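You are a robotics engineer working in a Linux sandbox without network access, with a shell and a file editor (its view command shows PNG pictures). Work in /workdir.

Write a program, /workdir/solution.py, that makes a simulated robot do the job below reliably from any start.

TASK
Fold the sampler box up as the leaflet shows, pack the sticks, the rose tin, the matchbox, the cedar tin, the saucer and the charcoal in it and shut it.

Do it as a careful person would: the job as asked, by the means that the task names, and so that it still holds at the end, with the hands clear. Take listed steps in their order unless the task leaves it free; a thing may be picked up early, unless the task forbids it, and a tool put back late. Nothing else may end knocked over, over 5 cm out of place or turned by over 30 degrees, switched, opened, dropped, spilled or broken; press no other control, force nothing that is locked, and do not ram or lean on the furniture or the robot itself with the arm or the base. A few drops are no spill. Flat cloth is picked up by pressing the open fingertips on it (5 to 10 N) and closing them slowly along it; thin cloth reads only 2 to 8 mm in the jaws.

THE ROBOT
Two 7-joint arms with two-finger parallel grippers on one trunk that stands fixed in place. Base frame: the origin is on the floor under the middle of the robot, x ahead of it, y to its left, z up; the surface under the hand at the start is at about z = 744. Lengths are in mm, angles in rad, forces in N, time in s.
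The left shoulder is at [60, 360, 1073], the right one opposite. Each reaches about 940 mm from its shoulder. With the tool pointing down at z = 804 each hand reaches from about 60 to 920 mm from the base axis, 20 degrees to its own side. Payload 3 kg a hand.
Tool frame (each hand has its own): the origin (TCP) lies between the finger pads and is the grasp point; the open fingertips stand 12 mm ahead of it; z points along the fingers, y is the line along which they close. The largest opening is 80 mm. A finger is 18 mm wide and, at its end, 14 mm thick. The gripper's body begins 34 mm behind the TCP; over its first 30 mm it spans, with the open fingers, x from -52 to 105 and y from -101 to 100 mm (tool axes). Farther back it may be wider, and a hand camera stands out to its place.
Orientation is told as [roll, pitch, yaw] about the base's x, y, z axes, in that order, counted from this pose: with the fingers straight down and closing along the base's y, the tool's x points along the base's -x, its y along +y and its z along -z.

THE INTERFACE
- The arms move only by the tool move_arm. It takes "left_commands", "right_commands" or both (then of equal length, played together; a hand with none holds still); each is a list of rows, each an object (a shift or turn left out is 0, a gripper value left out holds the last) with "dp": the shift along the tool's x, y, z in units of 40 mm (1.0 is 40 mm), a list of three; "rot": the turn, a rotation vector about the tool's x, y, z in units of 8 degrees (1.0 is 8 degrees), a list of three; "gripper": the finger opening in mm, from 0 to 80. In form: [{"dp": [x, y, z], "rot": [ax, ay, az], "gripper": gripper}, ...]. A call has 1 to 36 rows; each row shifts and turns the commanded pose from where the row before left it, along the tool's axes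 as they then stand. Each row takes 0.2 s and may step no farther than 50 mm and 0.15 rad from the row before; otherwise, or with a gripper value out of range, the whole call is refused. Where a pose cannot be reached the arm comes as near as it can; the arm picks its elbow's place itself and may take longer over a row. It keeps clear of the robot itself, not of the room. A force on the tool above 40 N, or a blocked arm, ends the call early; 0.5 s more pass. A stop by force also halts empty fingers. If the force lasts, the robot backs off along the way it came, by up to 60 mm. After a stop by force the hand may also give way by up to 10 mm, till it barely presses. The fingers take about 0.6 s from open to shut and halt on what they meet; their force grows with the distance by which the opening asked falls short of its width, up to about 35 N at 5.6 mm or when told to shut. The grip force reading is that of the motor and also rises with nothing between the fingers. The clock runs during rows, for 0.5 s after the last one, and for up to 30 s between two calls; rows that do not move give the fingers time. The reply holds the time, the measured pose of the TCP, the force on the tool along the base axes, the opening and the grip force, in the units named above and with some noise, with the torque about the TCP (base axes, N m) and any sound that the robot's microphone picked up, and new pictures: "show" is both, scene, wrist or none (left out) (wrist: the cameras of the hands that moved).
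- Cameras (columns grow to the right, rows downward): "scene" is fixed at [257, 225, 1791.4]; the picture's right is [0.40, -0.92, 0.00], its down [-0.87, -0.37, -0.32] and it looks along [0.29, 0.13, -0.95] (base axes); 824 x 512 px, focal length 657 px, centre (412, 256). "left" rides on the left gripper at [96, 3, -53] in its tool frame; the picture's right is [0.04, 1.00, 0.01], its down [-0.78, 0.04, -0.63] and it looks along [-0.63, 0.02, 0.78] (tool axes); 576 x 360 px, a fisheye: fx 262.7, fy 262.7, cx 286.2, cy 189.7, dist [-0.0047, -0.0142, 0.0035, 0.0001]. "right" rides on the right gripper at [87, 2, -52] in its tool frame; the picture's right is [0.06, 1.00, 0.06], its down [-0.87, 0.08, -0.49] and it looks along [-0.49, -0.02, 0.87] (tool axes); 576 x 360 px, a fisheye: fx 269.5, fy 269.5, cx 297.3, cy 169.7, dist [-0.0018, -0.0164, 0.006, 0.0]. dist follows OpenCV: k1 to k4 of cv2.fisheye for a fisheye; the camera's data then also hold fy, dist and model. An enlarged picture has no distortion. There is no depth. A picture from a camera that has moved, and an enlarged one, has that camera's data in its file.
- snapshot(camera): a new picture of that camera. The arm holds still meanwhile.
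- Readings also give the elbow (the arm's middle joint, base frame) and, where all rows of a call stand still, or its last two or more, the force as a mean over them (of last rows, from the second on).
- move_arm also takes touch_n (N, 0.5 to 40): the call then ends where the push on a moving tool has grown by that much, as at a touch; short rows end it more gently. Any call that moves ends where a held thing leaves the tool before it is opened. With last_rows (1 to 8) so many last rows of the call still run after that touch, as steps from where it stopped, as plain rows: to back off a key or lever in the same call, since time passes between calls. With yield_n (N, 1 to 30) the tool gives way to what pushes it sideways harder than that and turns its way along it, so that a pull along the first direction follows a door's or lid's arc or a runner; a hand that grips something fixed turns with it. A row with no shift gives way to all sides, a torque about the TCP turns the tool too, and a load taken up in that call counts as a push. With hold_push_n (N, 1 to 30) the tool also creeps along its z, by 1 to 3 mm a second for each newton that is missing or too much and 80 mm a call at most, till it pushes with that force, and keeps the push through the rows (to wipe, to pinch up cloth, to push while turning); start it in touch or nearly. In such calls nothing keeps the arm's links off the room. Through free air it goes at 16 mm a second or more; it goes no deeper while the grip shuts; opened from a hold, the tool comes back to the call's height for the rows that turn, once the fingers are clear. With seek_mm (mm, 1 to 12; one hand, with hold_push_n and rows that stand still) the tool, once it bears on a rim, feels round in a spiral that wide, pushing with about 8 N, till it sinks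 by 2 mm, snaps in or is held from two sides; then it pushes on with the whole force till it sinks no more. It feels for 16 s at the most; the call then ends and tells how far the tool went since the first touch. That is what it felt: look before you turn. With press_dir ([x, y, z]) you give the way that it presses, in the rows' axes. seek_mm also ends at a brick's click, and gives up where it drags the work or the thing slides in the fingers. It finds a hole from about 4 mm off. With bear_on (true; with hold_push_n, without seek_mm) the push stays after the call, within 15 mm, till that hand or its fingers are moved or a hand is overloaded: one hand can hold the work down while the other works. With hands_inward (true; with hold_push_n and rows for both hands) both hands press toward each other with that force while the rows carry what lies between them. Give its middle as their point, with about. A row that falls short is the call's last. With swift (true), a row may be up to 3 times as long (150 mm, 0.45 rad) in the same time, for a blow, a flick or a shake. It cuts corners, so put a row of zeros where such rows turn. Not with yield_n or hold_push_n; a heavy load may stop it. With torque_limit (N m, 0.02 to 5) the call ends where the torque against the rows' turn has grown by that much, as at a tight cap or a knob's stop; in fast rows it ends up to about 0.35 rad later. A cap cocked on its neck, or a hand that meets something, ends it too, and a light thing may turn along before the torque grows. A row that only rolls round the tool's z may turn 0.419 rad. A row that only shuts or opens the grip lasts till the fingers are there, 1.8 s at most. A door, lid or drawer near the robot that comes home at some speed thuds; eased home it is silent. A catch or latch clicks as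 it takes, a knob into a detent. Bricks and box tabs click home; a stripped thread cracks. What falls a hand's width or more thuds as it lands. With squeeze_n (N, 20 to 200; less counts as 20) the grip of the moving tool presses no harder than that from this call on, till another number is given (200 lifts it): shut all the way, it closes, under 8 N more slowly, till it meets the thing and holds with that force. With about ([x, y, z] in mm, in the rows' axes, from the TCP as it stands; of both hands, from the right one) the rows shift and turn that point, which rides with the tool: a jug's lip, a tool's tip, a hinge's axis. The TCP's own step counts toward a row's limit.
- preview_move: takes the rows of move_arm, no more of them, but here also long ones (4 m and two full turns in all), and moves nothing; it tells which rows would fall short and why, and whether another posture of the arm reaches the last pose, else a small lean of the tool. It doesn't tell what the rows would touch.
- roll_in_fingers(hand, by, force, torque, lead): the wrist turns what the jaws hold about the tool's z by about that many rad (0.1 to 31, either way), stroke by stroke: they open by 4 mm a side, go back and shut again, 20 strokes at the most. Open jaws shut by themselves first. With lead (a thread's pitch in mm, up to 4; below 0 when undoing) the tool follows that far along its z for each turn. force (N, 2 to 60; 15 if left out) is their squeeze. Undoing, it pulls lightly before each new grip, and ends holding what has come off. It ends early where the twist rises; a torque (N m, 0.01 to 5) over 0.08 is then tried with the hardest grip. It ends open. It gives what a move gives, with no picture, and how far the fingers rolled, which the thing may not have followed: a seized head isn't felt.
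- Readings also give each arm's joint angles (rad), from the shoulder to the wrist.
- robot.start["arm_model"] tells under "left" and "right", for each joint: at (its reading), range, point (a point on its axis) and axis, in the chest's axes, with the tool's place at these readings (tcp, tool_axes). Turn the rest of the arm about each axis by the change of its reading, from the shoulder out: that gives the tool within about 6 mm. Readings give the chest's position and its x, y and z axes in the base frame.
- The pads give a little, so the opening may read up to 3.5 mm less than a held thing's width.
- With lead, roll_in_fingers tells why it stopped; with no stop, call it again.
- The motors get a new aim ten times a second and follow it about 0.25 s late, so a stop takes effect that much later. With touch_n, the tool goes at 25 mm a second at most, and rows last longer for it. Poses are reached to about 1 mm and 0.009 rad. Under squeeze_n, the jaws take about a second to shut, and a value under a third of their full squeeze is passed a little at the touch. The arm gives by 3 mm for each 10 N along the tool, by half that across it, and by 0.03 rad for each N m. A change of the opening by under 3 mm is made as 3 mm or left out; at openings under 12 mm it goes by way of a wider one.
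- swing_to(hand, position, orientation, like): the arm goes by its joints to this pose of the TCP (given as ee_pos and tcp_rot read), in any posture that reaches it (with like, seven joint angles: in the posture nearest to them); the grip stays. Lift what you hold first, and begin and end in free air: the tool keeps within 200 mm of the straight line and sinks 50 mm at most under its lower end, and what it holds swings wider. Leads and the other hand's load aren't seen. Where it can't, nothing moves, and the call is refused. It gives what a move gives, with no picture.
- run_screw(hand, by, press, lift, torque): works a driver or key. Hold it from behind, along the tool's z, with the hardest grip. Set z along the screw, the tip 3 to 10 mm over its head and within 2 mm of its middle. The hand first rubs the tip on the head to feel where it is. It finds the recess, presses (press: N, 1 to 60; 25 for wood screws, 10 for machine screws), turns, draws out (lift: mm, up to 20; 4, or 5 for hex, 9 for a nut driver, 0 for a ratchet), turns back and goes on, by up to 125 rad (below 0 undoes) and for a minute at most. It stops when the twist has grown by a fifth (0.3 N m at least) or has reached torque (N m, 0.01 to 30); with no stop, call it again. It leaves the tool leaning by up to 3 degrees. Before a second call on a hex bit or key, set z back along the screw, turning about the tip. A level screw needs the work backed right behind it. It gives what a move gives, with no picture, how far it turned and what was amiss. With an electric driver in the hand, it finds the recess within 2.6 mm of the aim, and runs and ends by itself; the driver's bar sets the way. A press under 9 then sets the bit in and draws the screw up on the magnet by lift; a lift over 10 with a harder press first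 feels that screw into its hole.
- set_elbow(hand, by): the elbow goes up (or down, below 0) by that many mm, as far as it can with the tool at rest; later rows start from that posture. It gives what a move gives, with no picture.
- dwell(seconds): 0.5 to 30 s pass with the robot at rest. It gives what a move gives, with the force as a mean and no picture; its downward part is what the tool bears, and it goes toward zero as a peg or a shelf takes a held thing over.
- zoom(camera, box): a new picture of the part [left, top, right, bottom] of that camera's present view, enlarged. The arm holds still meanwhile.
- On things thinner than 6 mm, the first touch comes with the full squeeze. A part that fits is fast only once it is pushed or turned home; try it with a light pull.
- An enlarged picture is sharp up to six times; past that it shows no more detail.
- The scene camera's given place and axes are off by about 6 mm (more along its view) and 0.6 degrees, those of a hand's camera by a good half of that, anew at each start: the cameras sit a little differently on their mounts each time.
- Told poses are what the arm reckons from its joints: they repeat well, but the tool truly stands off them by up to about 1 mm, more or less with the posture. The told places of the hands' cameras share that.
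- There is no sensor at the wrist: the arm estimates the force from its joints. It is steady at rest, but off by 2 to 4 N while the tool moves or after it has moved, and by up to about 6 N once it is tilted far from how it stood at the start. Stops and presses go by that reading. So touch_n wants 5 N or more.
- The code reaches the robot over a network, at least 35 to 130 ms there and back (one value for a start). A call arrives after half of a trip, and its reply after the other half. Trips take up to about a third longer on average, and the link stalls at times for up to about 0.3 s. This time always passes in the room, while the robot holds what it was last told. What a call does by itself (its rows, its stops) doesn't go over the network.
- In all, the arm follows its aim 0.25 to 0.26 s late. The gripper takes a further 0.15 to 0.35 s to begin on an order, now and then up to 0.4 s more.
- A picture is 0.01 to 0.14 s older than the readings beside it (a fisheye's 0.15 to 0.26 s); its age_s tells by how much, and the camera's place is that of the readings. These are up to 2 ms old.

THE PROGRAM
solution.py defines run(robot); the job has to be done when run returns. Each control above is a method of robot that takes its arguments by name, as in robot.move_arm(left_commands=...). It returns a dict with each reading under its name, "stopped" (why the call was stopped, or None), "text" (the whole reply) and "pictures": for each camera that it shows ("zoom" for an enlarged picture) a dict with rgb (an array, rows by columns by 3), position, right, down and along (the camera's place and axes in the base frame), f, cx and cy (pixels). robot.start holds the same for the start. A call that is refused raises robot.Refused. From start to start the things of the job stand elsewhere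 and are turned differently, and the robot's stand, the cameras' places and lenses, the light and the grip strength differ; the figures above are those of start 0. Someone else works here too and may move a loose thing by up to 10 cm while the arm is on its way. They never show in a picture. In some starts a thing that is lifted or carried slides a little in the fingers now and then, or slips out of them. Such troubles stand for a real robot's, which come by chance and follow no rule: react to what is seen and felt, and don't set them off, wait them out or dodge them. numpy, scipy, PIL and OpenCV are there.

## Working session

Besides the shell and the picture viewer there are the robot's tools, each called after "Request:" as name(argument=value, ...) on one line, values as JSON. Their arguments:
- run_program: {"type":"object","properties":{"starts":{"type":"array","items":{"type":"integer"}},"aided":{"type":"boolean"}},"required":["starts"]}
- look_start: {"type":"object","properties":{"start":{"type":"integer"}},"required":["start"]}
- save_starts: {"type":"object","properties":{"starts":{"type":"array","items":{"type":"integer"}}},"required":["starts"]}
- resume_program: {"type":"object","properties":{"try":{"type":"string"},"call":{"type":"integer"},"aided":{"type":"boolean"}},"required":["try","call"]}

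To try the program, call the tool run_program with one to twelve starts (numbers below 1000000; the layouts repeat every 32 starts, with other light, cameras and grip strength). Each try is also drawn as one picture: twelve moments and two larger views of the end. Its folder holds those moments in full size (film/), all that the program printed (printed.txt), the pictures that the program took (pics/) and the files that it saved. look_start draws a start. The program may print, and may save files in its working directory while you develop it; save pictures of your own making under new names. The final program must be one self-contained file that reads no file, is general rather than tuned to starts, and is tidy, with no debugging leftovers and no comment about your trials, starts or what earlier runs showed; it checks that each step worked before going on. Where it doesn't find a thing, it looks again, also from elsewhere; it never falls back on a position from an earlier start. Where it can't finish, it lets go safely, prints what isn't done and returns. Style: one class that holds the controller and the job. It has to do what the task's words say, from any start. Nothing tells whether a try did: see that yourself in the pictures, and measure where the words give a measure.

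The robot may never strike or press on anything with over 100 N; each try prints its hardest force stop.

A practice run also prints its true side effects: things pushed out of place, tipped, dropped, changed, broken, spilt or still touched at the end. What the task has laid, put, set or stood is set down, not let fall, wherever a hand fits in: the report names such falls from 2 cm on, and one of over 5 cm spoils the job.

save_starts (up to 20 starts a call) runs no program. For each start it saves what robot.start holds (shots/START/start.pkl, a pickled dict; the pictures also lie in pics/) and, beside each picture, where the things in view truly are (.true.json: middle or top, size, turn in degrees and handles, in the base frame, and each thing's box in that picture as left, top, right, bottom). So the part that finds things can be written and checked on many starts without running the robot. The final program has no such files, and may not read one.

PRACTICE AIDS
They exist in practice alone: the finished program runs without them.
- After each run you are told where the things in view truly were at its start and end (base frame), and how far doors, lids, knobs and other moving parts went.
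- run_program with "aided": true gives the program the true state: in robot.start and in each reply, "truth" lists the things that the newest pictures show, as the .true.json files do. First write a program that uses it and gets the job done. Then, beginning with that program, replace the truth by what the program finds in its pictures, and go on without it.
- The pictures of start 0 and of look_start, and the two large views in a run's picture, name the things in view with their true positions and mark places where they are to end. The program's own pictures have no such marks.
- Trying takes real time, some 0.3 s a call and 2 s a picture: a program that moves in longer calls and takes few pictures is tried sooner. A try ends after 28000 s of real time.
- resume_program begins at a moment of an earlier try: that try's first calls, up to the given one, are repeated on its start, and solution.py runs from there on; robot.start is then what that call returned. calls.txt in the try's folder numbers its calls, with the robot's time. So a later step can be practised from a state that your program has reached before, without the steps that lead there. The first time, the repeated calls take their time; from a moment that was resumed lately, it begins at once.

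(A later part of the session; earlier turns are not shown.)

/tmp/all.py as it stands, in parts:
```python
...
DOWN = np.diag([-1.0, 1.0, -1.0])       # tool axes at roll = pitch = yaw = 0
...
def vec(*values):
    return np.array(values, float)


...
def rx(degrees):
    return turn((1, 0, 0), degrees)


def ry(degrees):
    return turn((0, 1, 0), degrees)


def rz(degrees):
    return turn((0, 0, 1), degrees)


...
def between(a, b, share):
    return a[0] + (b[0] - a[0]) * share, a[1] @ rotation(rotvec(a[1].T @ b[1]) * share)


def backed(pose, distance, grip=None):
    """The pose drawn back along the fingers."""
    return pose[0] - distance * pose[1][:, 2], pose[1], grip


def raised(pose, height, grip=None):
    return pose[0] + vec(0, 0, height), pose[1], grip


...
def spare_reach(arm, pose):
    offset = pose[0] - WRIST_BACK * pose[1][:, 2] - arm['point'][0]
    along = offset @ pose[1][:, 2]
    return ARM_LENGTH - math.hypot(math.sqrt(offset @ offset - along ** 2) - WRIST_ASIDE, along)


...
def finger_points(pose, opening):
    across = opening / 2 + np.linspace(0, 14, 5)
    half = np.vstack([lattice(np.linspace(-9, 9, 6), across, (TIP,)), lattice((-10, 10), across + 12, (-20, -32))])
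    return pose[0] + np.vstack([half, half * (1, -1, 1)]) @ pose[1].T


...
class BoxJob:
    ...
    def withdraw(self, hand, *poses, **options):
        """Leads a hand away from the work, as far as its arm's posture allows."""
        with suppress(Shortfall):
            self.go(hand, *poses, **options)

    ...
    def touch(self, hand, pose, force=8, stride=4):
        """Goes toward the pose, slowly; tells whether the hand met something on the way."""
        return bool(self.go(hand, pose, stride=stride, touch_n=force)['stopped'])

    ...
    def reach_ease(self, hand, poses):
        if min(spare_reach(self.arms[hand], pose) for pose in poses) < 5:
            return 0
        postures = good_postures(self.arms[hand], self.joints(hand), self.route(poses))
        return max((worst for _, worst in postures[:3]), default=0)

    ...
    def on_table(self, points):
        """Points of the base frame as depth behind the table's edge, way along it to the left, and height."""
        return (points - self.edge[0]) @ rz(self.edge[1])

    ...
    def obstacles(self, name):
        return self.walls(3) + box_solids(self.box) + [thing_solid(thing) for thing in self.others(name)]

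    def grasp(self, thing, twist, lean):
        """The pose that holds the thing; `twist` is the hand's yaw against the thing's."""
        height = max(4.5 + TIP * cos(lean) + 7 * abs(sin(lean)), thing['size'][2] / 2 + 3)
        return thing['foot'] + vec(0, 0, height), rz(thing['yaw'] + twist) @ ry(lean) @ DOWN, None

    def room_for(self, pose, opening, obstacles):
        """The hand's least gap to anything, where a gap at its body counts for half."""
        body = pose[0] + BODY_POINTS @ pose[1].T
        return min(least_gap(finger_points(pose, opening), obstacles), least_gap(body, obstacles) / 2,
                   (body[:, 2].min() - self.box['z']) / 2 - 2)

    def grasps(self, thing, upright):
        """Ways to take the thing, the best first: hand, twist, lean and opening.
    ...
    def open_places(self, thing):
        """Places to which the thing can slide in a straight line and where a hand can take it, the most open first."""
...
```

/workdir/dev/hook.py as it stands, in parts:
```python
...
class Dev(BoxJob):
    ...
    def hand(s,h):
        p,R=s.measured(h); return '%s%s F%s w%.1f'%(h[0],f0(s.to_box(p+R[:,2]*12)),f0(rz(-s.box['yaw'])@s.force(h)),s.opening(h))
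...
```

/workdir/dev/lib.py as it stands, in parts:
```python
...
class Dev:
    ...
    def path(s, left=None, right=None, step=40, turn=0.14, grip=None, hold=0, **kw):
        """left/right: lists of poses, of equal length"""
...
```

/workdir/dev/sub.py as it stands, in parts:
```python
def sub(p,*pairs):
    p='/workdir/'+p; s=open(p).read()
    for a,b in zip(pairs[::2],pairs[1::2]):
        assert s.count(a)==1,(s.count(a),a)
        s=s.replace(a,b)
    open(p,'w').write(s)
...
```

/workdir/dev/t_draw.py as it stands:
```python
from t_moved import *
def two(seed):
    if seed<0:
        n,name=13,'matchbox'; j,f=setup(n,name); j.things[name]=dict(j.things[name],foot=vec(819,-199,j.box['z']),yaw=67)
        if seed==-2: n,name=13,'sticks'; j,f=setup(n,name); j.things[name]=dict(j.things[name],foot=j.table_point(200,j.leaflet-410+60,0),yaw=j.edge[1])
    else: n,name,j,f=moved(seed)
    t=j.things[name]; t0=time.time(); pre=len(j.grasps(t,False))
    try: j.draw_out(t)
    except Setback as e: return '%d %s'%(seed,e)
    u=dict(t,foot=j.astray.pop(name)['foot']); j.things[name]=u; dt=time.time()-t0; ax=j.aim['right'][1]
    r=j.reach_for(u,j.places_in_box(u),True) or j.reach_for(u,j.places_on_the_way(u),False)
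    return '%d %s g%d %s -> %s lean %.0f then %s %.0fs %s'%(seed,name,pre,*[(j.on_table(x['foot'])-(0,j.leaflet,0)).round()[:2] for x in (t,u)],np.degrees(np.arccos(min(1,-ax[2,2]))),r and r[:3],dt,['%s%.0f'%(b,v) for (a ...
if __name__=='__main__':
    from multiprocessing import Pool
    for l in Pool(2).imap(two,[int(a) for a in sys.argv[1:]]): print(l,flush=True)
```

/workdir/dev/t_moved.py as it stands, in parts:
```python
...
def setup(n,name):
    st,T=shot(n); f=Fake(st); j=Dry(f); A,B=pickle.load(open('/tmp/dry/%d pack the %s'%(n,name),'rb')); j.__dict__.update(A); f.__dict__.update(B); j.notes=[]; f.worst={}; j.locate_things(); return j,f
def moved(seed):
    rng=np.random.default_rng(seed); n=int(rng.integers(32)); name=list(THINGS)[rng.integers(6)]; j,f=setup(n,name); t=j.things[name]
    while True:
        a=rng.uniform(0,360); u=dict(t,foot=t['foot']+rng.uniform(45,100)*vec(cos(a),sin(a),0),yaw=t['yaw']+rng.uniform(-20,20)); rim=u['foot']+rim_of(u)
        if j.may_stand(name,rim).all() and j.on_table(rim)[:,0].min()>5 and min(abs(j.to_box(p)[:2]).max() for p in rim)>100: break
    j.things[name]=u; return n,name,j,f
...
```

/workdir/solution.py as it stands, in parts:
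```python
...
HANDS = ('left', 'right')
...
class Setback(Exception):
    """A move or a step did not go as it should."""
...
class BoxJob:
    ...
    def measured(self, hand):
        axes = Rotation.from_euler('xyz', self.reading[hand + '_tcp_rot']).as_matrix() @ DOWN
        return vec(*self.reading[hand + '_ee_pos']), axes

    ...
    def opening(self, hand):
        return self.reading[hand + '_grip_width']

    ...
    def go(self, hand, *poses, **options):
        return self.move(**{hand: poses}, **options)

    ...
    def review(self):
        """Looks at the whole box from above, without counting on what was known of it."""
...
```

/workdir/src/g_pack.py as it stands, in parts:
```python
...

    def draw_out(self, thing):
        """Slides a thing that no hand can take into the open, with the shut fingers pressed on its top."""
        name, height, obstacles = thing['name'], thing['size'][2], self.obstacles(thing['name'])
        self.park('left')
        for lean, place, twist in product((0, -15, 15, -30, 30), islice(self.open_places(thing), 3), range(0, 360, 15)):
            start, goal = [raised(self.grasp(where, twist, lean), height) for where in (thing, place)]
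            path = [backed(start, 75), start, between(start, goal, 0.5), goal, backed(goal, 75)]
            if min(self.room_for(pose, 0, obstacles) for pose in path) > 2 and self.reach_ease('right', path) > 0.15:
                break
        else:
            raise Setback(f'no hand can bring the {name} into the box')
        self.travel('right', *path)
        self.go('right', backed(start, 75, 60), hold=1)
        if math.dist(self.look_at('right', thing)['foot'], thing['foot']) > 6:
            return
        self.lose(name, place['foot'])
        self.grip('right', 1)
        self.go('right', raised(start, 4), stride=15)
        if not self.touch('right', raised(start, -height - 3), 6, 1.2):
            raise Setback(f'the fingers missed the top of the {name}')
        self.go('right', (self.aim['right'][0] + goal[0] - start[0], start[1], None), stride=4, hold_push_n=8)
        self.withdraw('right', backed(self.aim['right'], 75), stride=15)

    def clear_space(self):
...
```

```bash
cd /workdir/dev; cat > /tmp/q.py <<'EOF'
import sys; sys.path.insert(0,'/workdir/dev')
from t_moved import *
for seed in (-1,35,38,60):
    if seed<0: n,name=13,'matchbox'; j,f=setup(n,name); j.things[name]=dict(j.things[name],foot=vec(819,-199,j.box['z']),yaw=67)
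    else: n,name,j,f=moved(seed)
    t=j.things[name]; P=list(j.open_places(t)); ob=j.obstacles(name); h=t['size'][2]
    print(seed,t['foot'].round(),(j.on_table(t['foot'])-(0,j.leaflet,0)).round(),'edge',round(j.edge[1]),'places',len(P),[(j.on_table(p['foot'])-j.on_table(t['foot'])).round()[:2].tolist() for p in P[:3]],'grasps',len(j.grasps(t,False)))
    for lean in (0,-15,15,-30,30,-45,45,-55,55):
        o=[(tw,round(j.room_for(s,0,ob)),round(spare_reach(j.arms['right'],s))) for tw in range(0,360,15) for s in [raised(j.grasp(t,tw,lean),h)]]
        o=[x for x in o if x[1]>-3 and x[2]>0]
        if o: print('   ',lean,o)
EOF
OMP_NUM_THREADS=1 python3 /tmp/q.py
```

```text
-1 [ 819. -199.  742.] [442. -75.   0.] edge 4 places 12 [[-45.0, -39.0], [-34.0, -50.0], [-50.0, -75.0]] grasps 0
    -30 [(345, -2, 85)]
    45 [(165, 1, 99)]
    55 [(165, 3, 103)]
35 [ 672. -325.  731.] [438. -66.   0.] edge -8 places 12 [[-54.0, -72.0], [-36.0, -48.0], [-70.0, -56.0]] grasps 0
    45 [(180, 0, 247)]
    55 [(165, -2, 257), (180, 3, 248)]
38 [ 911. -124.  744.] [ 382. -134.    0.] edge 10 places 12 [[-57.0, -69.0], [-73.0, -52.0], [-38.0, -46.0]] grasps 0
    45 [(90, 6, 2), (105, 9, 10), (120, 9, 12), (135, 9, 11), (150, 9, 7)]
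    55 [(90, 3, 7), (105, 3, 12), (120, 3, 11), (135, 3, 12), (150, 3, 11)]
60 [ 937. -247.  743.] [ 438. -101.    0.] edge 7 places 12 [[-47.0, -37.0], [-83.0, -35.0], [-55.0, -23.0]] grasps 0
    45 [(60, -1, 12), (75, 3, 9)]
    55 [(60, 0, 11), (75, 4, 12), (90, 6, 5)]
```

```bash
cd /workdir; dev/py <<'EOF'
from sub import *
sub('src/g_pack.py','''    def draw_out(self, thing):
''','''    def pressing(self, thing, axes):
        """The pose that sets the lowest edge of the shut fingers on the middle of the thing's top."""
        tips = finger_points((np.zeros(3), axes), 0)
        return thing['foot'] + vec(0, 0, thing['size'][2]) - tips[tips[:, 2] < tips[:, 2].min() + 1].mean(0), axes, None

    def draw_out(self, thing):
''','''        for lean, place, twist in product((0, -15, 15, -30, 30), islice(self.open_places(thing), 3), range(0, 360, 15)):
            start, goal = [raised(self.grasp(where, twist, lean), height) for where in (thing, place)]
            path = [backed(start, 75), start, between(start, goal, 0.5), goal, backed(goal, 75)]
            if min(self.room_for(pose, 0, obstacles) for pose in path) > 2 and self.reach_ease('right', path) > 0.15:
''','''        leans = [np.eye(3)] + [rz(way) @ ry(lean) @ rz(-way) for lean in (15, 30, 45) for way in range(0, 360, 30)]
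        for lean, place, yaw in product(leans, islice(self.open_places(thing), 3), range(0, 360, 20)):
            start, goal = [self.pressing(where, lean @ rz(yaw) @ DOWN) for where in (thing, place)]
            path = [backed(start, 75), start, between(start, goal, 0.5), goal, backed(goal, 75)]
            if all(self.room_for(pose, 0, obstacles) > 2 for pose in path) and self.reach_ease('right', path) > 0.15:
''','''raised(start, 4), stride=15)
        if not self.touch('right', raised(start, -height - 3), 6, 1.2):''','''raised(start, 8), stride=15)
        if not self.touch('right', raised(start, 1 - height), 6, 1.2):''')
EOF
cd dev; OMP_NUM_THREADS=1 timeout 500 python3 t_draw.py -1 -2 35 38 60 118 214
```

```text
-1 no hand can bring the matchbox into the box
-2 sticks g0 [ 200. -350.] -> [ 229. -265.] lean 15 then ('right', 0, 0) 2s []
35 no hand can bring the matchbox into the box
38 matchbox g0 [ 382. -134.] -> [ 325. -203.] lean 45 then ('right', 90, 16) 4s []
60 rose tin g0 [ 438. -101.] -> [ 391. -138.] lean 45 then ('right', 250, -22) 2s ['limr-8']
118 charcoal g2 [420. -66.] -> [ 371. -142.] lean 30 then ('right', 0, 0) 3s []
214 sticks g0 [159. -63.] -> [ 154. -123.] lean 15 then ('right', 10, -10) 3s []
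```

```bash
cd /workdir/dev; cat > /tmp/q.py <<'EOF'
import sys; sys.path.insert(0,'/workdir/dev')
from t_moved import *
for seed in (-1,35,60):
    if seed<0: n,name=13,'matchbox'; j,f=setup(n,name); j.things[name]=dict(j.things[name],foot=vec(819,-199,j.box['z']),yaw=67)
    else: n,name,j,f=moved(seed)
    t=j.things[name]; P=list(islice(j.open_places(t),1)); ob=j.obstacles(name); o=[]
    for lean,roll,yaw in product((0,-15,15,-30,30,-45,45,55),(0,-12,12,-24,24),range(0,360,10)):
        ax=rz(yaw)@ry(lean)@rx(roll)@DOWN; s,g=[j.pressing(w,ax) for w in (t,P[0])]
        if j.room_for(s,0,ob)>0.5:
            path=[backed(s,75),s,between(s,g,.5),g,backed(g,75)]; o.append((round(min(j.room_for(p,0,ob) for p in path),1),lean,roll,yaw,round(float(j.reach_ease('right',path)),2)))
    print(seed,j.box['x'],j.box['y'],sorted(o,reverse=True)[:14])
EOF
OMP_NUM_THREADS=1 python3 /tmp/q.py | sed 's/np.float64//g'
```

```text
-1 561.5420783937884 18.568145967533532 [((0.9), 45, 24, 250, 1.0), ((0.7), 45, 12, 240, 1.0), ((0.6), 45, -12, 220, 1.0), ((0.3), 55, 0, 230, 0.83), ((0.3), 45, -24, 210, 0.45), ((0.0), 45, 0, 230, 1.0), ((-5.6), 55, 0, 240, 0.0)]
35 470.2822298751049 -66.6816420789842 [((1.0), 45, 0, 220, 0.73), ((0.0), 45, 12, 230, 1.0), ((-1.5), 45, -12, 210, 0.27), ((-2.0), 45, 24, 250, 0.32), ((-8.4), 55, 0, 220, 0.0), ((-10.1), 45, -24, 200, 0.0), ((-11.1), 45, -12, 220, 0.0), ((-19.1), 45, -24, 210, 0.0), ((-20.0), 55, 0, 230, 0.0)]
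60 564.6856021729654 -29.90920739428353 [((5.4), -15, 24, 20, 0.0), ((5.0), 45, 12, 240, 0.0), ((5.0), 45, 12, 230, 0.0), ((5.0), 45, 12, 220, 0.18), ((4.4), 45, 0, 230, 0.0), ((4.4), 45, 0, 220, 0.0), ((4.4), 0, 24, 0, 0.0), ((4.1), 45, 24, 250, 0.0), ((4.1), 45, 24, 240, 0.42), ((4.1), 45, 24, 230, 0.33), ((4.0), 0, 24, 340, 0.0), ((3.8), 45, 0, 210, 0.24), ((3.7), 30, 24, 240, 0.0), ((3.7), -15, 24, 10, 0.0)]
```

```bash
cd /workdir; dev/py <<'EOF'
from sub import *
sub('src/g_pack.py','''    def pressing(self, thing, axes):
        """The pose that sets the lowest edge of the shut fingers on the middle of the thing's top."""
        tips = finger_points((np.zeros(3), axes), 0)
        return thing['foot'] + vec(0, 0, thing['size'][2]) - tips[tips[:, 2] < tips[:, 2].min() + 1].mean(0), axes, None
''','''    def pressing(self, thing, axes):
        """The pose that sets the lowest edge of the shut fingers on the thing's top, a little toward the hand."""
        tips = finger_points((np.zeros(3), axes), 0)
        spot = thing['foot'] + vec(*-axes[:2, 2] * thing['size'][1] / 4, thing['size'][2])
        return spot - tips[tips[:, 2] < tips[:, 2].min() + 1].mean(0), axes, None
''','''        leans = [np.eye(3)] + [rz(way) @ ry(lean) @ rz(-way) for lean in (15, 30, 45) for way in range(0, 360, 30)]
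        for lean, place, yaw in product(leans, islice(self.open_places(thing), 3), range(0, 360, 20)):
            start, goal = [self.pressing(where, lean @ rz(yaw) @ DOWN) for where in (thing, place)]
''','''        places = islice(self.open_places(thing), 3)
        for roll, lean, place, yaw in product((0, -12, 12, -24, 24), (0, -15, 15, -30, 30, 45), places, range(0, 360, 10)):
            start, goal = [self.pressing(where, rz(yaw) @ ry(lean) @ rx(roll) @ DOWN) for where in (thing, place)]
''')
EOF
cd dev; OMP_NUM_THREADS=1 timeout 500 python3 t_draw.py -1 -2 35 38 60 118 214
```

```text
-1 no hand can bring the matchbox into the box
-2 sticks g0 [ 200. -350.] -> [ 229. -265.] lean 15 then ('right', 0, 0) 1s []
35 matchbox g0 [438. -66.] -> [ 402. -114.] lean 45 then ('right', 0, 0) 3s []
38 matchbox g0 [ 382. -134.] -> [ 325. -203.] lean 45 then ('right', 90, 16) 2s []
60 rose tin g0 [ 438. -101.] -> [ 391. -138.] lean 45 then ('right', 250, -22) 1s []
118 charcoal g2 [420. -66.] -> [ 371. -142.] lean 30 then ('right', 0, 0) 2s []
214 sticks g0 [159. -63.] -> [ 154. -123.] lean 15 then ('right', 10, -10) 2s []
```

```bash
cd /workdir; dev/py <<'EOF'
from sub import *
sub('src/g_pack.py','''self.room_for(pose, 0, obstacles) > 2 for''','''self.room_for(pose, 0, obstacles) > 1 for''',
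'''        self.go('right', raised(start, 8), stride=15)
        if not self.touch('right', raised(start, 1 - height), 6, 1.2):
            raise Setback(f'the fingers missed the top of the {name}')
''','''        self.go('right', backed(raised(start, 7), 25), stride=15)
        if self.touch('right', raised(start, 7)) or not self.touch('right', raised(start, 1 - height), 6, 1.2):
            raise Setback(f'the fingers did not come down on the {name}')
''')
EOF
(cd dev; OMP_NUM_THREADS=1 timeout 500 python3 t_draw.py -1 -2 35 38 60 118 214); dev/build
```

```text
-1 matchbox g0 [442. -75.] -> [ 391. -150.] lean 46 then ('right', 0, 0) 3s ['SWINGr-3']
-2 sticks g0 [ 200. -350.] -> [ 229. -265.] lean 15 then ('right', 0, 0) 1s []
35 matchbox g0 [438. -66.] -> [ 402. -114.] lean 45 then ('right', 0, 0) 3s []
38 matchbox g0 [ 382. -134.] -> [ 325. -203.] lean 45 then ('right', 90, 16) 2s []
60 rose tin g0 [ 438. -101.] -> [ 391. -138.] lean 45 then ('right', 250, -22) 2s []
118 charcoal g2 [420. -66.] -> [ 371. -142.] lean 30 then ('right', 0, 0) 2s []
214 sticks g0 [159. -63.] -> [ 154. -123.] lean 15 then ('right', 10, -10) 2s []
```

Request:
run_program(starts=[493])

```text
start 493: the program ran to its end; ended at 693 s after 468 calls; force stops 0; side effects: none; picture: runs/124_start493/film.png
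truly, at the start (base frame, mm): sampler box middle [523.0, 68.0, 743.0], turned 6.0 degrees; sticks middle [540.0, -236.0, 752.0], turned 82.0 degrees; sampler box inside top [523.0, 70.0, 745.0], turned 6.0 degrees; rose tin middle [461.0, -243.0, 753.0], turned 53.0 degrees; matchbox middle [767.0, -218.0, 750.0], turned 65.0 degrees; cedar tin middle [608.0, -287.0, 753.0], turned -16.0 degrees; saucer middle [559.0, -356.0, 750.0], turned 43.0 degrees; charcoal middle [729.0, -320.0, 752.0], turned -134.0 degrees; sampler box front wall middle [535.0, -42.0, 743.0], turned to -0.0 degrees (shut 90.0, open 0.0); sampler box right side middle [634.0, 81.0, 743.0], turned to 0.0 degrees (shut 90.0, open 0.0); sampler box wall top middle [538.0, -70.0, 743.0], turned to -0.0 degrees (shut 90.0, open 0.0); sampler box left side middle [413.0, 56.0, 743.0], turned to 0.0 degrees (shut 90.0, open 0.0); sampler box back wall middle [511.0, 179.0, 743.0], turned to -0.0 degrees (shut 90.0, open 0.0); sampler box right front ear middle [646.0, -31.0, 743.0], turned to -0.0 degrees (shut 90.0, open 0.0); box leaflet middle [777.0, 85.0, 874.0], turned -86.0 degrees; sampler box inner wall middle [541.0, -97.0, 743.0], turned to 0.0 degrees (shut 90.0, open 0.0)
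truly, at the end (base frame, mm): sampler box middle [555.0, 20.0, 743.0], turned 4.0 degrees; yellow leaf bowl middle [491.0, 586.0, 757.0], turned -72.0 degrees; pink leaf bowl middle [576.0, 592.0, 757.0], turned -122.0 degrees; sampler box left front ear middle [503.0, -67.0, 768.0], turned to 89.6 degrees (shut 90.0, open 0.0); sampler box wall top middle [560.0, -64.0, 792.0], turned to 88.0 degrees (shut 90.0, open 0.0); sampler box front wall middle [560.0, -67.0, 768.0], turned to 89.4 degrees (shut 90.0, open 0.0); sampler box inner wall middle [560.0, -60.0, 768.0], turned to 91.1 degrees (shut 90.0, open 0.0); sampler box lid flap middle [560.0, -55.0, 765.0], turned to 85.0 degrees (shut 90.0, open 0.0); sampler box left side middle [468.0, 14.0, 768.0], turned to 89.6 degrees (shut 90.0, open 0.0); sampler box left lid wing middle [474.0, 19.0, 770.0], turned to 93.4 degrees (shut 90.0, open 0.0); sampler box lid middle [554.0, 27.0, 789.0], turned to 94.7 degrees (shut 90.0, open 0.0); burner leaflet middle [726.0, 771.0, 874.0], turned -87.0 degrees; sampler box right side middle [641.0, 25.0, 768.0], turned to 89.6 degrees (shut 90.0, open 0.0); sampler box left back ear middle [490.0, 99.0, 768.0], turned to 89.6 degrees (shut 90.0, open 0.0)
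truly, parts that move: sampler box front wall turns from 90 (shut) to 0 (open) degrees: -0 at the start, -0 to 90.7 on the way, 89.4 at the end; sampler box right side turns from 90 (shut) to 0 (open) degrees: 0 at the start, 0 to 131.9 on the way, 89.6 at the end; sampler box wall top turns from 90 (shut) to 0 (open) degrees: -0 at the start, -0 to 98.7 on the way, 88 at the end; sampler box left side turns from 90 (shut) to 0 (open) degrees: 0 at the start, 0 to 133.9 on the way, 89.6 at the end; sampler box back wall turns from 90 (shut) to 0 (open) degrees: -0 at the start, -2.4 to 90.5 on the way, 87.6 at the end; sampler box right front ear turns from 90 (shut) to 0 (open) degrees: -0 at the start, -0 to 91.5 on the way, 89.6 at the end; sampler box inner wall turns from 90 (shut) to 0 (open) degrees: 0 at the start, 0 to 108.4 on the way, 91.1 at the end; sampler box lid turns from 90 (shut) to 0 (open) degrees: 0 at the start, -1.5 to 94.7 on the way, 94.7 at the end
```

```bash
cd /workdir; cat runs/124_start493/printed.txt; sed -n '/== pack_matchbox/,/== pack_cedar/p' runs/124_start493/log.txt | cut -c1-130 | head -75
```

```text
== pack_matchbox MARK 343 728s
    m #344 withdraw:3 r[-24 -45 148] F[-0 2 -0] w51.9 c427
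    m #346 reach_for:24 r[195 -253 148] F[-2 2 1] w51.9 c616
    m #346 travel r[195 -253 148] F[-2 2 1] w51.9 [-0.1 0.8 0.4 1.4 -0.3 1.0 -0.8] [335 -362 1249]
    m #347 reach_for:25 r[195 -253 94] F[1 -0 1] w60.0 c615
  A #348 r mat? mv1
    m #349 take:4 r[195 -253 26] F[1 1 0] w60.0 c620
    m #350 take:5 r[195 -253 4] F[1 2 0] w60.0 c624
    m #351 take:7 r[195 -253 5] F[0 2 -0] w35.4 c623
    m #353 carry:19 r[195 -253 38] F[-1 0 -1] w35.4 c619
  H #354 [0.0 0.0 0.0] mat? w35.4
    m #355 carry:21 r[-3 16 68] F[0 1 0] w35.4 c386
  H #356 [0.0 -0.4 0.0] mat? w35.4
    m #357 set_down:3 r[-3 17 35] F[1 1 0] w35.4 c393
    m #358 set_down:4 r[-3 16 9] F[0 0 1] w35.4 c399
    m #359 set_down:6 r[-3 19 10] F[-1 -0 1] w35.4 c396
    m #360 set_down:7 r[-3 19 8] F[-0 0 1] w35.4 c397
    m #361 set_down:8 r[-3 19 8] F[-0 0 0] w39.4 c397
    m #362 set_down:9 r[-3 19 33] F[-1 -0 1] w39.4 c391
    m #363 set_down:10 r[-3 20 102] F[-1 -0 1] w39.4 c380
  L #364 pack:11 0.64 mv[0 1 -0]
  P #365 [-2.2 -0.1] mat?
== pack_cedar_tin MARK 366 757s
```

```bash
cd /workdir; cat > dev/x.py <<'EOF'
_pack=Dev.pack
def pack(s,n):
    if not getattr(s,'synced',0):
        s.synced=1; s.aim={h:s.measured(h) for h in HANDS}; s.jaws={h:float(round(s.opening(h))) for h in HANDS}; s.review()
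    _pack(s,n)
Dev.pack=pack
EOF
X=dev/x.py STOP=pack_cedar_tin dev/build 124_start493 343 && tail -3 solution.py | cut -c1-80
```

```text
Dev.pack=pack
STOP='pack_cedar_tin'
STATE= b'\x80\x04\x95\xe3\x12\x00\x00\x00\x00\x00\x00}\x94(\x8c\x01n\x94MW\x01\x
```

Request:
resume_program(try="123_start493", call=385, aided=true)

```text
start 493: the program ran to its end; ended at 711 s after 67 calls; force stops 0; side effects: none; picture: runs/125_start493/film.png
truly, at the start (base frame, mm): sampler box middle [523.0, 68.0, 743.0], turned 6.0 degrees; sticks middle [540.0, -236.0, 752.0], turned 82.0 degrees; sampler box inside top [523.0, 70.0, 745.0], turned 6.0 degrees; rose tin middle [461.0, -243.0, 753.0], turned 53.0 degrees; matchbox middle [767.0, -218.0, 750.0], turned 65.0 degrees; cedar tin middle [608.0, -287.0, 753.0], turned -16.0 degrees; saucer middle [559.0, -356.0, 750.0], turned 43.0 degrees; charcoal middle [729.0, -320.0, 752.0], turned -134.0 degrees; sampler box front wall middle [535.0, -42.0, 743.0], turned to -0.0 degrees (shut 90.0, open 0.0); sampler box right side middle [634.0, 81.0, 743.0], turned to 0.0 degrees (shut 90.0, open 0.0); sampler box wall top middle [538.0, -70.0, 743.0], turned to -0.0 degrees (shut 90.0, open 0.0); sampler box left side middle [413.0, 56.0, 743.0], turned to 0.0 degrees (shut 90.0, open 0.0); sampler box back wall middle [511.0, 179.0, 743.0], turned to -0.0 degrees (shut 90.0, open 0.0); sampler box right front ear middle [646.0, -31.0, 743.0], turned to -0.0 degrees (shut 90.0, open 0.0); box leaflet middle [777.0, 85.0, 874.0], turned -86.0 degrees; sampler box inner wall middle [541.0, -97.0, 743.0], turned to 0.0 degrees (shut 90.0, open 0.0)
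truly, at the end (base frame, mm): sampler box middle [554.0, 22.0, 743.0], turned 4.0 degrees; sticks middle [541.0, 84.0, 755.0], turned 4.0 degrees; sampler box inside top [554.0, 23.0, 745.0], turned 4.0 degrees; rose tin middle [534.0, -26.0, 756.0], turned 46.0 degrees; matchbox middle [550.0, 39.0, 753.0], turned 94.0 degrees; cedar tin middle [608.0, -287.0, 753.0], turned -16.0 degrees; saucer middle [559.0, -356.0, 750.0], turned 43.0 degrees; charcoal middle [729.0, -320.0, 752.0], turned -134.0 degrees; sampler box wall top middle [560.0, -62.0, 792.0], turned to 87.4 degrees (shut 90.0, open 0.0); sampler box left back ear middle [490.0, 100.0, 768.0], turned to 90.9 degrees (shut 90.0, open 0.0); sampler box left side middle [468.0, 16.0, 768.0], turned to 89.1 degrees (shut 90.0, open 0.0); sampler box right back ear middle [608.0, 109.0, 768.0], turned to 89.6 degrees (shut 90.0, open 0.0); sampler box right side middle [641.0, 27.0, 768.0], turned to 89.1 degrees (shut 90.0, open 0.0); sampler box inner wall middle [560.0, -58.0, 768.0], turned to 91.8 degrees (shut 90.0, open 0.0); sampler box front wall middle [560.0, -65.0, 768.0], turned to 89.4 degrees (shut 90.0, open 0.0); sampler box back wall middle [547.0, 133.0, 744.0], turned to 1.1 degrees (shut 90.0, open 0.0)
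truly, parts that move: sampler box front wall turns from 90 (shut) to 0 (open) degrees: -0 at the start, -7.5 to 90.7 on the way, 89.4 at the end; sampler box right side turns from 90 (shut) to 0 (open) degrees: 0 at the start, 0 to 132.9 on the way, 89.1 at the end; sampler box wall top turns from 90 (shut) to 0 (open) degrees: -0 at the start, -4.2 to 98.8 on the way, 87.4 at the end; sampler box left side turns from 90 (shut) to 0 (open) degrees: 0 at the start, 0 to 133.3 on the way, 89.1 at the end; sampler box back wall turns from 90 (shut) to 0 (open) degrees: -0 at the start, -2.4 to 86.7 on the way, 1.1 at the end; sampler box right front ear turns from 90 (shut) to 0 (open) degrees: -0 at the start, -0 to 93.8 on the way, 89.6 at the end; sampler box inner wall turns from 90 (shut) to 0 (open) degrees: 0 at the start, -3.5 to 107.7 on the way, 91.8 at the end; sampler box lid turns from 90 (shut) to 0 (open) degrees: 0 at the start, 0 to 26.5 on the way, 3.5 at the end
pack the matchbox the right hand fell short
```

```bash
cd /workdir; cut -c1-190 runs/125_start493/log.txt | head -60
```

```text
== pack_matchbox MARK 343 0s
    m #344 withdraw:3 l[-121 538 258] F[-1 0 1] w80.0 c605
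    m #345 travel l[-20 230 270] F[-1 0 0] w80.0 [-1.4 1.0 1.8 2.3 -1.0 1.4 -0.6] [187 593 1264]
    m #346 withdraw:3 r[113 -253 259] F[0 0 -1] w80.0 c336
    m #347 travel r[-20 -110 270] F[1 1 0] w80.0 [-0.8 0.4 1.4 2.1 -0.4 1.0 -0.8] [206 -401 1362]
    m #348 review:6 l[-20 230 270] F[0 0 0] w80.0 r[-20 -110 270] F[0 0 0] w80.0 c260
  L #350 review:7 0.88 mv[0 -1 -0] err[-1.4 1.2 -0.4] y0.1 FW=90 WT=90(87) IW=90(92) lid=5? flap=53(55) NS=90? NFE=90 NBE=91? NWg=95 FS=90? FFE=90 FBE=89? FWg=94
    m #351 travel l[-121 539 238] F[1 -0 0] w80.0 [-2.4 1.1 1.9 2.6 -1.0 1.3 0.3] [-77 600 1246]
    m #353 reach_for:24 r[195 -253 148] F[-1 0 0] w80.0 c617
    m #353 travel r[195 -253 148] F[-1 0 0] w80.0 [-0.1 0.8 0.4 1.4 -0.4 1.0 -0.8] [336 -362 1248]
    m #354 reach_for:25 r[195 -253 94] F[-1 -0 0] w60.0 c616
  A #355 r mat[-0.4 -0.2 0.1]y-0 mv56
    m #356 withdraw:3 r[106 -254 148] F[-1 0 2] w60.0 c599
    m #358 draw_out:12 r[207 -272 151] F[-0 1 1] w60.0 c625
    m #358 travel r[207 -272 151] F[-0 1 1] w60.0 [0.2 0.6 -0.0 1.8 1.6 0.3 1.1] [301 -305 1287]
    m #359 draw_out:13 r[207 -272 75] F[0 -1 1] w60.0 c621
  A #360 r mat[0.4 0.4 0.1]y0 mv1
    m #361 draw_out:17 r[207 -272 76] F[1 -1 1] w0.0 c621
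    m #362 draw_out:18 r[238 -255 47] F[0 2 1] w0.0 c609
    m #363 draw_out:19 r[254 -245 31] F[0 -1 2] w0.0 c604
    m #364 draw_out:19 r[254 -246 25] F[-1 1 1] w0.0 c604
    m #365 draw_out:21 r[203 -267 24] F[15 7 35] w0.0 c622
!! SETBACK the right hand fell short [('pack', 2078), ('draw_out', 2043), ('go', 1040), ('move', 1016)]
  L #368 setback  err[-1.4 1.2 -0.4] y0.1 FS=90
    m #370 withdraw:3 r[166 -289 33] F[1 1 -1] w0.0 c632
    m #371 withdraw:3 l[-121 538 258] F[-0 1 0] w80.0 c630
    m #372 travel l[-20 230 270] F[-1 0 -0] w80.0 [-1.4 1.0 1.8 2.3 -1.0 1.4 -0.6] [188 593 1263]
    m #373 withdraw:3 r[166 -289 146] F[1 -1 0] w0.0 c407
    m #374 withdraw:3 r[166 -288 262] F[-2 -1 1] w0.0 c395
    m #375 travel r[-20 -110 270] F[2 -0 1] w0.0 [-0.6 0.2 1.1 2.1 -0.2 1.0 -1.0] [170 -345 1380]
    m #376 review:6 l[-20 230 270] F[1 0 0] w80.0 r[-20 -110 270] F[1 -0 1] w80.0 c238
  L #378 review:7 0.88 mv[0 -0 0] err[-1.4 1.2 -0.4] y0.1 lid=6(4) NS=90
    m #379 travel l[-121 539 238] F[0 0 1] w80.0 [-2.4 1.1 1.9 2.6 -1.0 1.3 0.3] [-77 600 1247]
    m #380 travel r[114 -276 158] F[-2 2 1] w80.0 [-0.3 0.5 0.5 1.9 -0.3 0.9 0.3] [281 -385 1312]
    m #381 look_down:2 r[113 -276 158] F[-1 2 0] w80.0 c621
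    m #383 travel r[113 -277 158] F[0 0 0] w80.0 [-0.3 0.5 0.6 1.9 -0.4 0.9 -1.1] [281 -390 1311]
    m #384 look_down:2 r[113 -277 158] F[0 0 0] w80.0 c622
    m #386 travel r[113 -277 158] F[1 1 -0] w80.0 [-0.3 0.5 0.6 1.9 -0.4 0.9 -2.5] [281 -390 1312]
    m #387 look_down:2 r[113 -277 158] F[1 1 0] w80.0 c623
  F #388 matchbox 20s mat[-0.1 0.4 0.1]y-0 [170 -274 0] [53 36 16] None
    m #390 reach_for:24 r[171 -274 148] F[-1 2 1] w80.0 c627
    m #390 travel r[171 -274 148] F[-1 2 1] w80.0 [-0.2 0.7 0.4 1.6 -0.3 0.9 -0.8] [320 -373 1271]
    m #391 reach_for:25 r[170 -273 95] F[-1 1 1] w60.0 c629
  A #392 r mat[-0.1 1.0 0.1]y-0 mv1
    m #393 take:4 r[170 -274 27] F[-1 2 1] w60.0 c634
    m #394 take:5 r[171 -274 5] F[-1 0 2] w60.0 c635
    m #395 take:7 r[171 -274 5] F[-1 0 2] w35.4 c635
    m #397 carry:19 r[170 -275 39] F[-1 3 -1] w35.4 c633
  H #398 [0.5 1.1 -0.6] mat[-1.2 -0.3 0.6]y0 w35.4
    m #399 carry:21 r[-3 16 69] F[-0 1 1] w35.4 c388
  H #400 [0.0 0.0 0.0] mat[-0.4 0.2 -0.3]y0 w35.4
    m #401 set_down:3 r[-3 16 35] F[0 1 1] w35.4 c394
    m #402 set_down:4 r[-3 16 10] F[-1 2 0] w35.4 c400
    m #403 set_down:6 r[-3 18 10] F[-1 1 -0] w35.4 c399
    m #404 set_down:7 r[-3 19 8] F[-0 0 2] w35.4 c398
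    m #405 set_down:8 r[-3 19 8] F[-0 -0 2] w39.4 c398
    m #406 set_down:9 r[-3 19 33] F[0 -1 -1] w39.4 c393
    m #407 set_down:10 r[-3 19 103] F[-0 1 0] w39.4 c381
  L #408 pack:11 0.61 mv[-1 1 -0] err[-0.5 0.2 -0.4] y0.1 NBE=91 FBE=90
  P #409 [0.4 -0.6] mat[-0.8 -1.0 0.1]y-0
```

View /workdir/runs/125_start493/film.png

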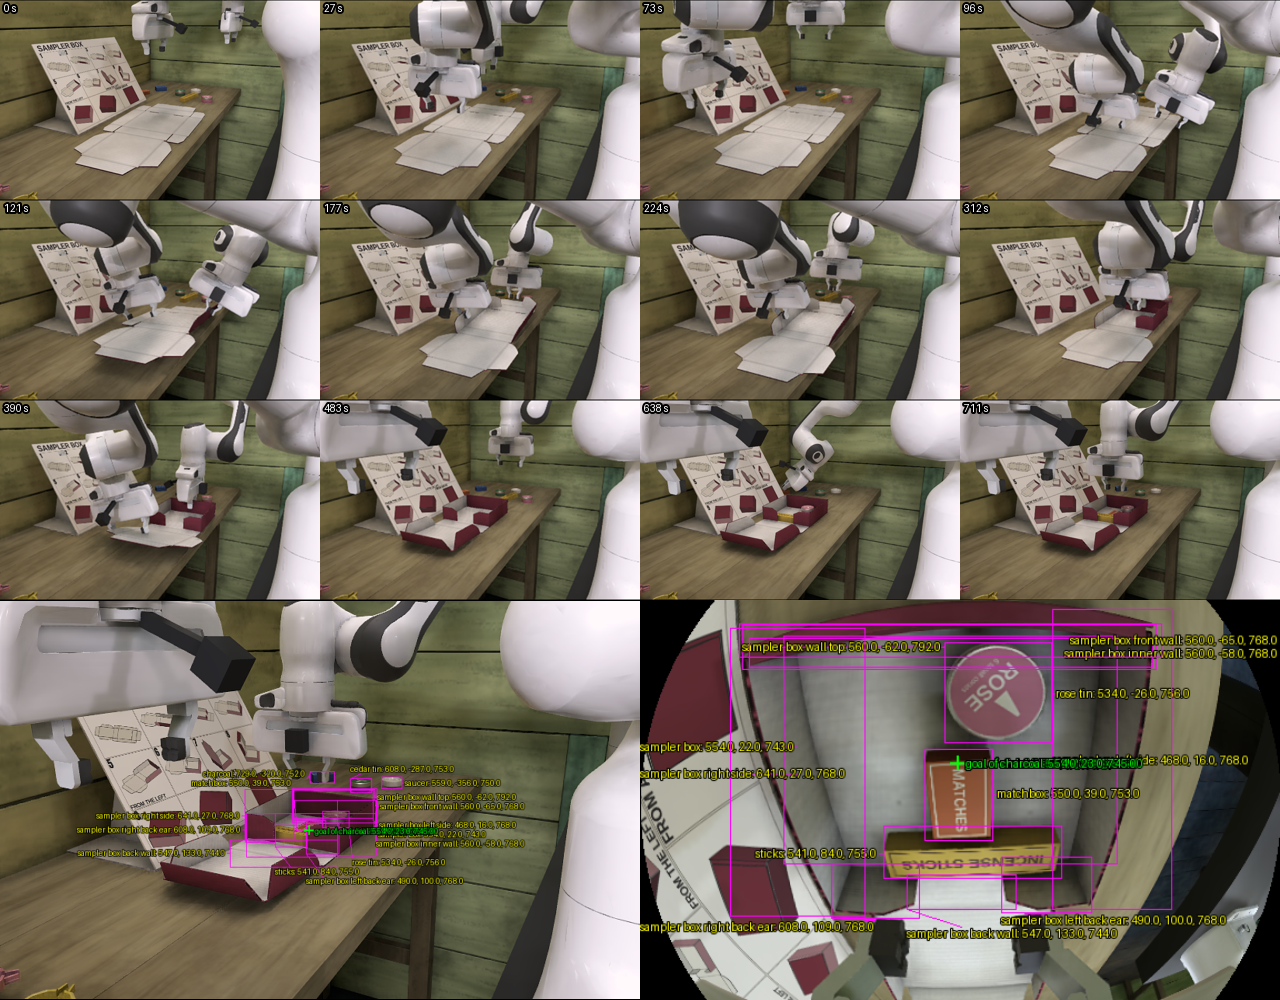

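```bash
cd /workdir; dev/py <<'EOF'
from sub import *
sub('src/g_pack.py','''        self.go('right', (self.aim['right'][0] + goal[0] - start[0], start[1], None), stride=4, hold_push_n=8)
        self.withdraw('right', backed(self.aim['right'], 75), stride=15)
''','''        sunk = self.aim['right'][0][2] - start[0][2] - 2.5
        self.go('right', raised(start, sunk), raised(goal, sunk), stride=4)
        self.withdraw('right', raised(goal, 7), backed(goal, 75), stride=8)
''')
EOF
X=dev/x.py STOP=pack_cedar_tin dev/build 124_start493 343
```

```text
(no output)
```

Request:
resume_program(try="123_start493", call=385, aided=true)

```text
start 493: the program ran to its end; ended at 695 s after 55 calls; force stops 0; side effects: none; picture: runs/126_start493/film.png
truly, at the start (base frame, mm): sampler box middle [523.0, 68.0, 743.0], turned 6.0 degrees; sticks middle [540.0, -236.0, 752.0], turned 82.0 degrees; sampler box inside top [523.0, 70.0, 745.0], turned 6.0 degrees; rose tin middle [461.0, -243.0, 753.0], turned 53.0 degrees; matchbox middle [767.0, -218.0, 750.0], turned 65.0 degrees; cedar tin middle [608.0, -287.0, 753.0], turned -16.0 degrees; saucer middle [559.0, -356.0, 750.0], turned 43.0 degrees; charcoal middle [729.0, -320.0, 752.0], turned -134.0 degrees; sampler box front wall middle [535.0, -42.0, 743.0], turned to -0.0 degrees (shut 90.0, open 0.0); sampler box right side middle [634.0, 81.0, 743.0], turned to 0.0 degrees (shut 90.0, open 0.0); sampler box wall top middle [538.0, -70.0, 743.0], turned to -0.0 degrees (shut 90.0, open 0.0); sampler box left side middle [413.0, 56.0, 743.0], turned to 0.0 degrees (shut 90.0, open 0.0); sampler box back wall middle [511.0, 179.0, 743.0], turned to -0.0 degrees (shut 90.0, open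 0.0); sampler box right front ear middle [646.0, -31.0, 743.0], turned to -0.0 degrees (shut 90.0, open 0.0); box leaflet middle [777.0, 85.0, 874.0], turned -86.0 degrees; sampler box inner wall middle [541.0, -97.0, 743.0], turned to 0.0 degrees (shut 90.0, open 0.0)
truly, at the end (base frame, mm): sampler box middle [554.0, 22.0, 743.0], turned 4.0 degrees; sticks middle [541.0, 84.0, 755.0], turned 4.0 degrees; sampler box inside top [554.0, 23.0, 745.0], turned 4.0 degrees; rose tin middle [534.0, -26.0, 756.0], turned 46.0 degrees; matchbox middle [551.0, 40.0, 753.0], turned 94.0 degrees; cedar tin middle [608.0, -287.0, 753.0], turned -16.0 degrees; saucer middle [559.0, -356.0, 750.0], turned 43.0 degrees; charcoal middle [729.0, -320.0, 752.0], turned -134.0 degrees; sampler box wall top middle [560.0, -62.0, 792.0], turned to 87.4 degrees (shut 90.0, open 0.0); sampler box left back ear middle [490.0, 100.0, 768.0], turned to 90.9 degrees (shut 90.0, open 0.0); sampler box left side middle [468.0, 16.0, 768.0], turned to 89.1 degrees (shut 90.0, open 0.0); sampler box right back ear middle [608.0, 109.0, 768.0], turned to 89.6 degrees (shut 90.0, open 0.0); sampler box right side middle [641.0, 27.0, 768.0], turned to 89.1 degrees (shut 90.0, open 0.0); sampler box inner wall middle [560.0, -58.0, 768.0], turned to 91.8 degrees (shut 90.0, open 0.0); sampler box front wall middle [560.0, -65.0, 768.0], turned to 89.4 degrees (shut 90.0, open 0.0); sampler box back wall middle [547.0, 133.0, 744.0], turned to 1.1 degrees (shut 90.0, open 0.0)
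truly, parts that move: sampler box front wall turns from 90 (shut) to 0 (open) degrees: -0 at the start, -0 to 89.4 on the way, 89.4 at the end; sampler box right side turns from 90 (shut) to 0 (open) degrees: 0 at the start, 0 to 89.1 on the way, 89.1 at the end; sampler box wall top turns from 90 (shut) to 0 (open) degrees: -0 at the start, -0 to 87.4 on the way, 87.4 at the end; sampler box left side turns from 90 (shut) to 0 (open) degrees: 0 at the start, 0 to 89.1 on the way, 89.1 at the end; sampler box back wall turns from 90 (shut) to 0 (open) degrees: -0 at the start, -0 to 1.1 on the way, 1.1 at the end; sampler box right front ear turns from 90 (shut) to 0 (open) degrees: -0 at the start, -0 to 89.6 on the way, 89.6 at the end; sampler box inner wall turns from 90 (shut) to 0 (open) degrees: 0 at the start, 0 to 91.8 on the way, 91.8 at the end; sampler box left lid wing turns from 90 (shut) to 0 (open) degrees: 95 at the start, 95 to 95 on the way, 95 at the end
```

```bash
cd /workdir; grep -E "draw_out|SETBACK|^  F|^  P|#36[5-7]" runs/126_start493/log.txt | cut -c1-130; dev/build final; rm -rf /tmp/src_127; cp -r src /tmp/src_127; diff /tmp/solution_123.py solution.py; grep -c -i -E "truth|pickle" solution.py
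```

```text
    m #358 draw_out:12 r[207 -272 152] F[-1 1 -0] w60.0 c624
    m #359 draw_out:13 r[207 -272 75] F[0 0 1] w60.0 c619
    m #361 draw_out:17 r[207 -272 76] F[-0 1 0] w0.0 c619
    m #362 draw_out:18 r[239 -254 47] F[-0 1 0] w0.0 c607
    m #363 draw_out:19 r[255 -245 31] F[0 -0 0] w0.0 c602
    m #364 draw_out:19 r[254 -245 25] F[-0 -0 0] w0.0 c604
    m #365 draw_out:22 r[175 -283 25] F[3 1 5] w0.0 c625
    m #366 withdraw:3 r[127 -310 76] F[1 -1 1] w0.0 c646
    m #367 withdraw:3 r[114 -309 151] F[1 2 -0] w0.0 c661
  F #376 matchbox 17s mat[0.7 0.2 -0.0]y-1 [170 -274 0] [53 36 16] None
  P #397 [1.0 -0.4] mat[-0.6 -0.7 0.1]y-1
2003a2004,2046
>     def open_places(self, thing):
>         """Places to which the thing can slide in a straight line and where a hand can take it, the most open first."""
>         card, rim, found = box_solids(self.box), thing['foot'] + rim_of(thing) + vec(0, 0, 1), []
>         for angle, length in product(range(0, 360, 15), (30, 60, 90)):
>             way = vec(cos(angle), sin(angle), 0)
>             swept, foot = np.vstack([rim + way * gone for gone in range(10, length + 1, 10)]), thing['foot'] + way * length
>             if self.may_stand(thing['name'], swept).all() and self.on_table(swept)[:, 0].min() > 10 and least_gap(swept, card) > 8:
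>                 room = min([least_gap(foot[None] + vec(0, 0, 40), self.walls() + card)]
>                            + [3 * gap_to(other, foot) for other in self.others(thing['name'])])
>                 found.append((room - length / 4, dict(thing, foot=foot)))
>         return (place for _, place in sorted(found, key=lambda entry: -entry[0])[:12] if self.grasps(place, False))
> 
>     def pressing(self, thing, axes):
>         """The pose that sets the lowest edge of the shut fingers on the thing's top, a little toward the hand."""
>         tips = finger_points((np.zeros(3), axes), 0)
>         spot = thing['foot'] + vec(*-axes[:2, 2] * thing['size'][1] / 4, thing['size'][2])
>         return spot - tips[tips[:, 2] < tips[:, 2].min() + 1].mean(0), axes, None
> 
>     def draw_out(self, thing):
>         """Slides a thing that no hand can take into the open, with the shut fingers pressed on its top."""
>         name, height, obstacles = thing['name'], thing['size'][2], self.obstacles(thing['name'])
>         self.park('left')
>         places = islice(self.open_places(thing), 3)
>         for roll, lean, place, yaw in product((0, -12, 12, -24, 24), (0, -15, 15, -30, 30, 45), places, range(0, 360, 10)):
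>             start, goal = [self.pressing(where, rz(yaw) @ ry(lean) @ rx(roll) @ DOWN) for where in (thing, place)]
>             path = [backed(start, 75), start, between(start, goal, 0.5), goal, backed(goal, 75)]
>             if all(self.room_for(pose, 0, obstacles) > 1 for pose in path) and self.reach_ease('right', path) > 0.15:
>                 break
>         else:
>             raise Setback(f'no hand can bring the {name} into the box')
>         self.travel('right', *path)
>         self.go('right', backed(start, 75, 60), hold=1)
>         if math.dist(self.look_at('right', thing)['foot'], thing['foot']) > 6:
>             return
>         self.lose(name, place['foot'])
>         self.grip('right', 1)
>         self.go('right', backed(raised(start, 7), 25), stride=15)
>         if self.touch('right', raised(start, 7)) or not self.touch('right', raised(start, 1 - height), 6, 1.2):
>             raise Setback(f'the fingers did not come down on the {name}')
>         sunk = self.aim['right'][0][2] - start[0][2] - 2.5
>         self.go('right', raised(start, sunk), raised(goal, sunk), stride=4)
>         self.withdraw('right', raised(goal, 7), backed(goal, 75), stride=8)
> 
2033,2035c2076,2079
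<                 if not self.is_in_box(thing):
<                     raise Setback(f'no hand can bring the {name} into the box')
<                 self.count_as_packed(name)
---
>                 if self.is_in_box(thing):
>                     self.count_as_packed(name)
>                 else:
>                     self.draw_out(self.things[name])
0
```

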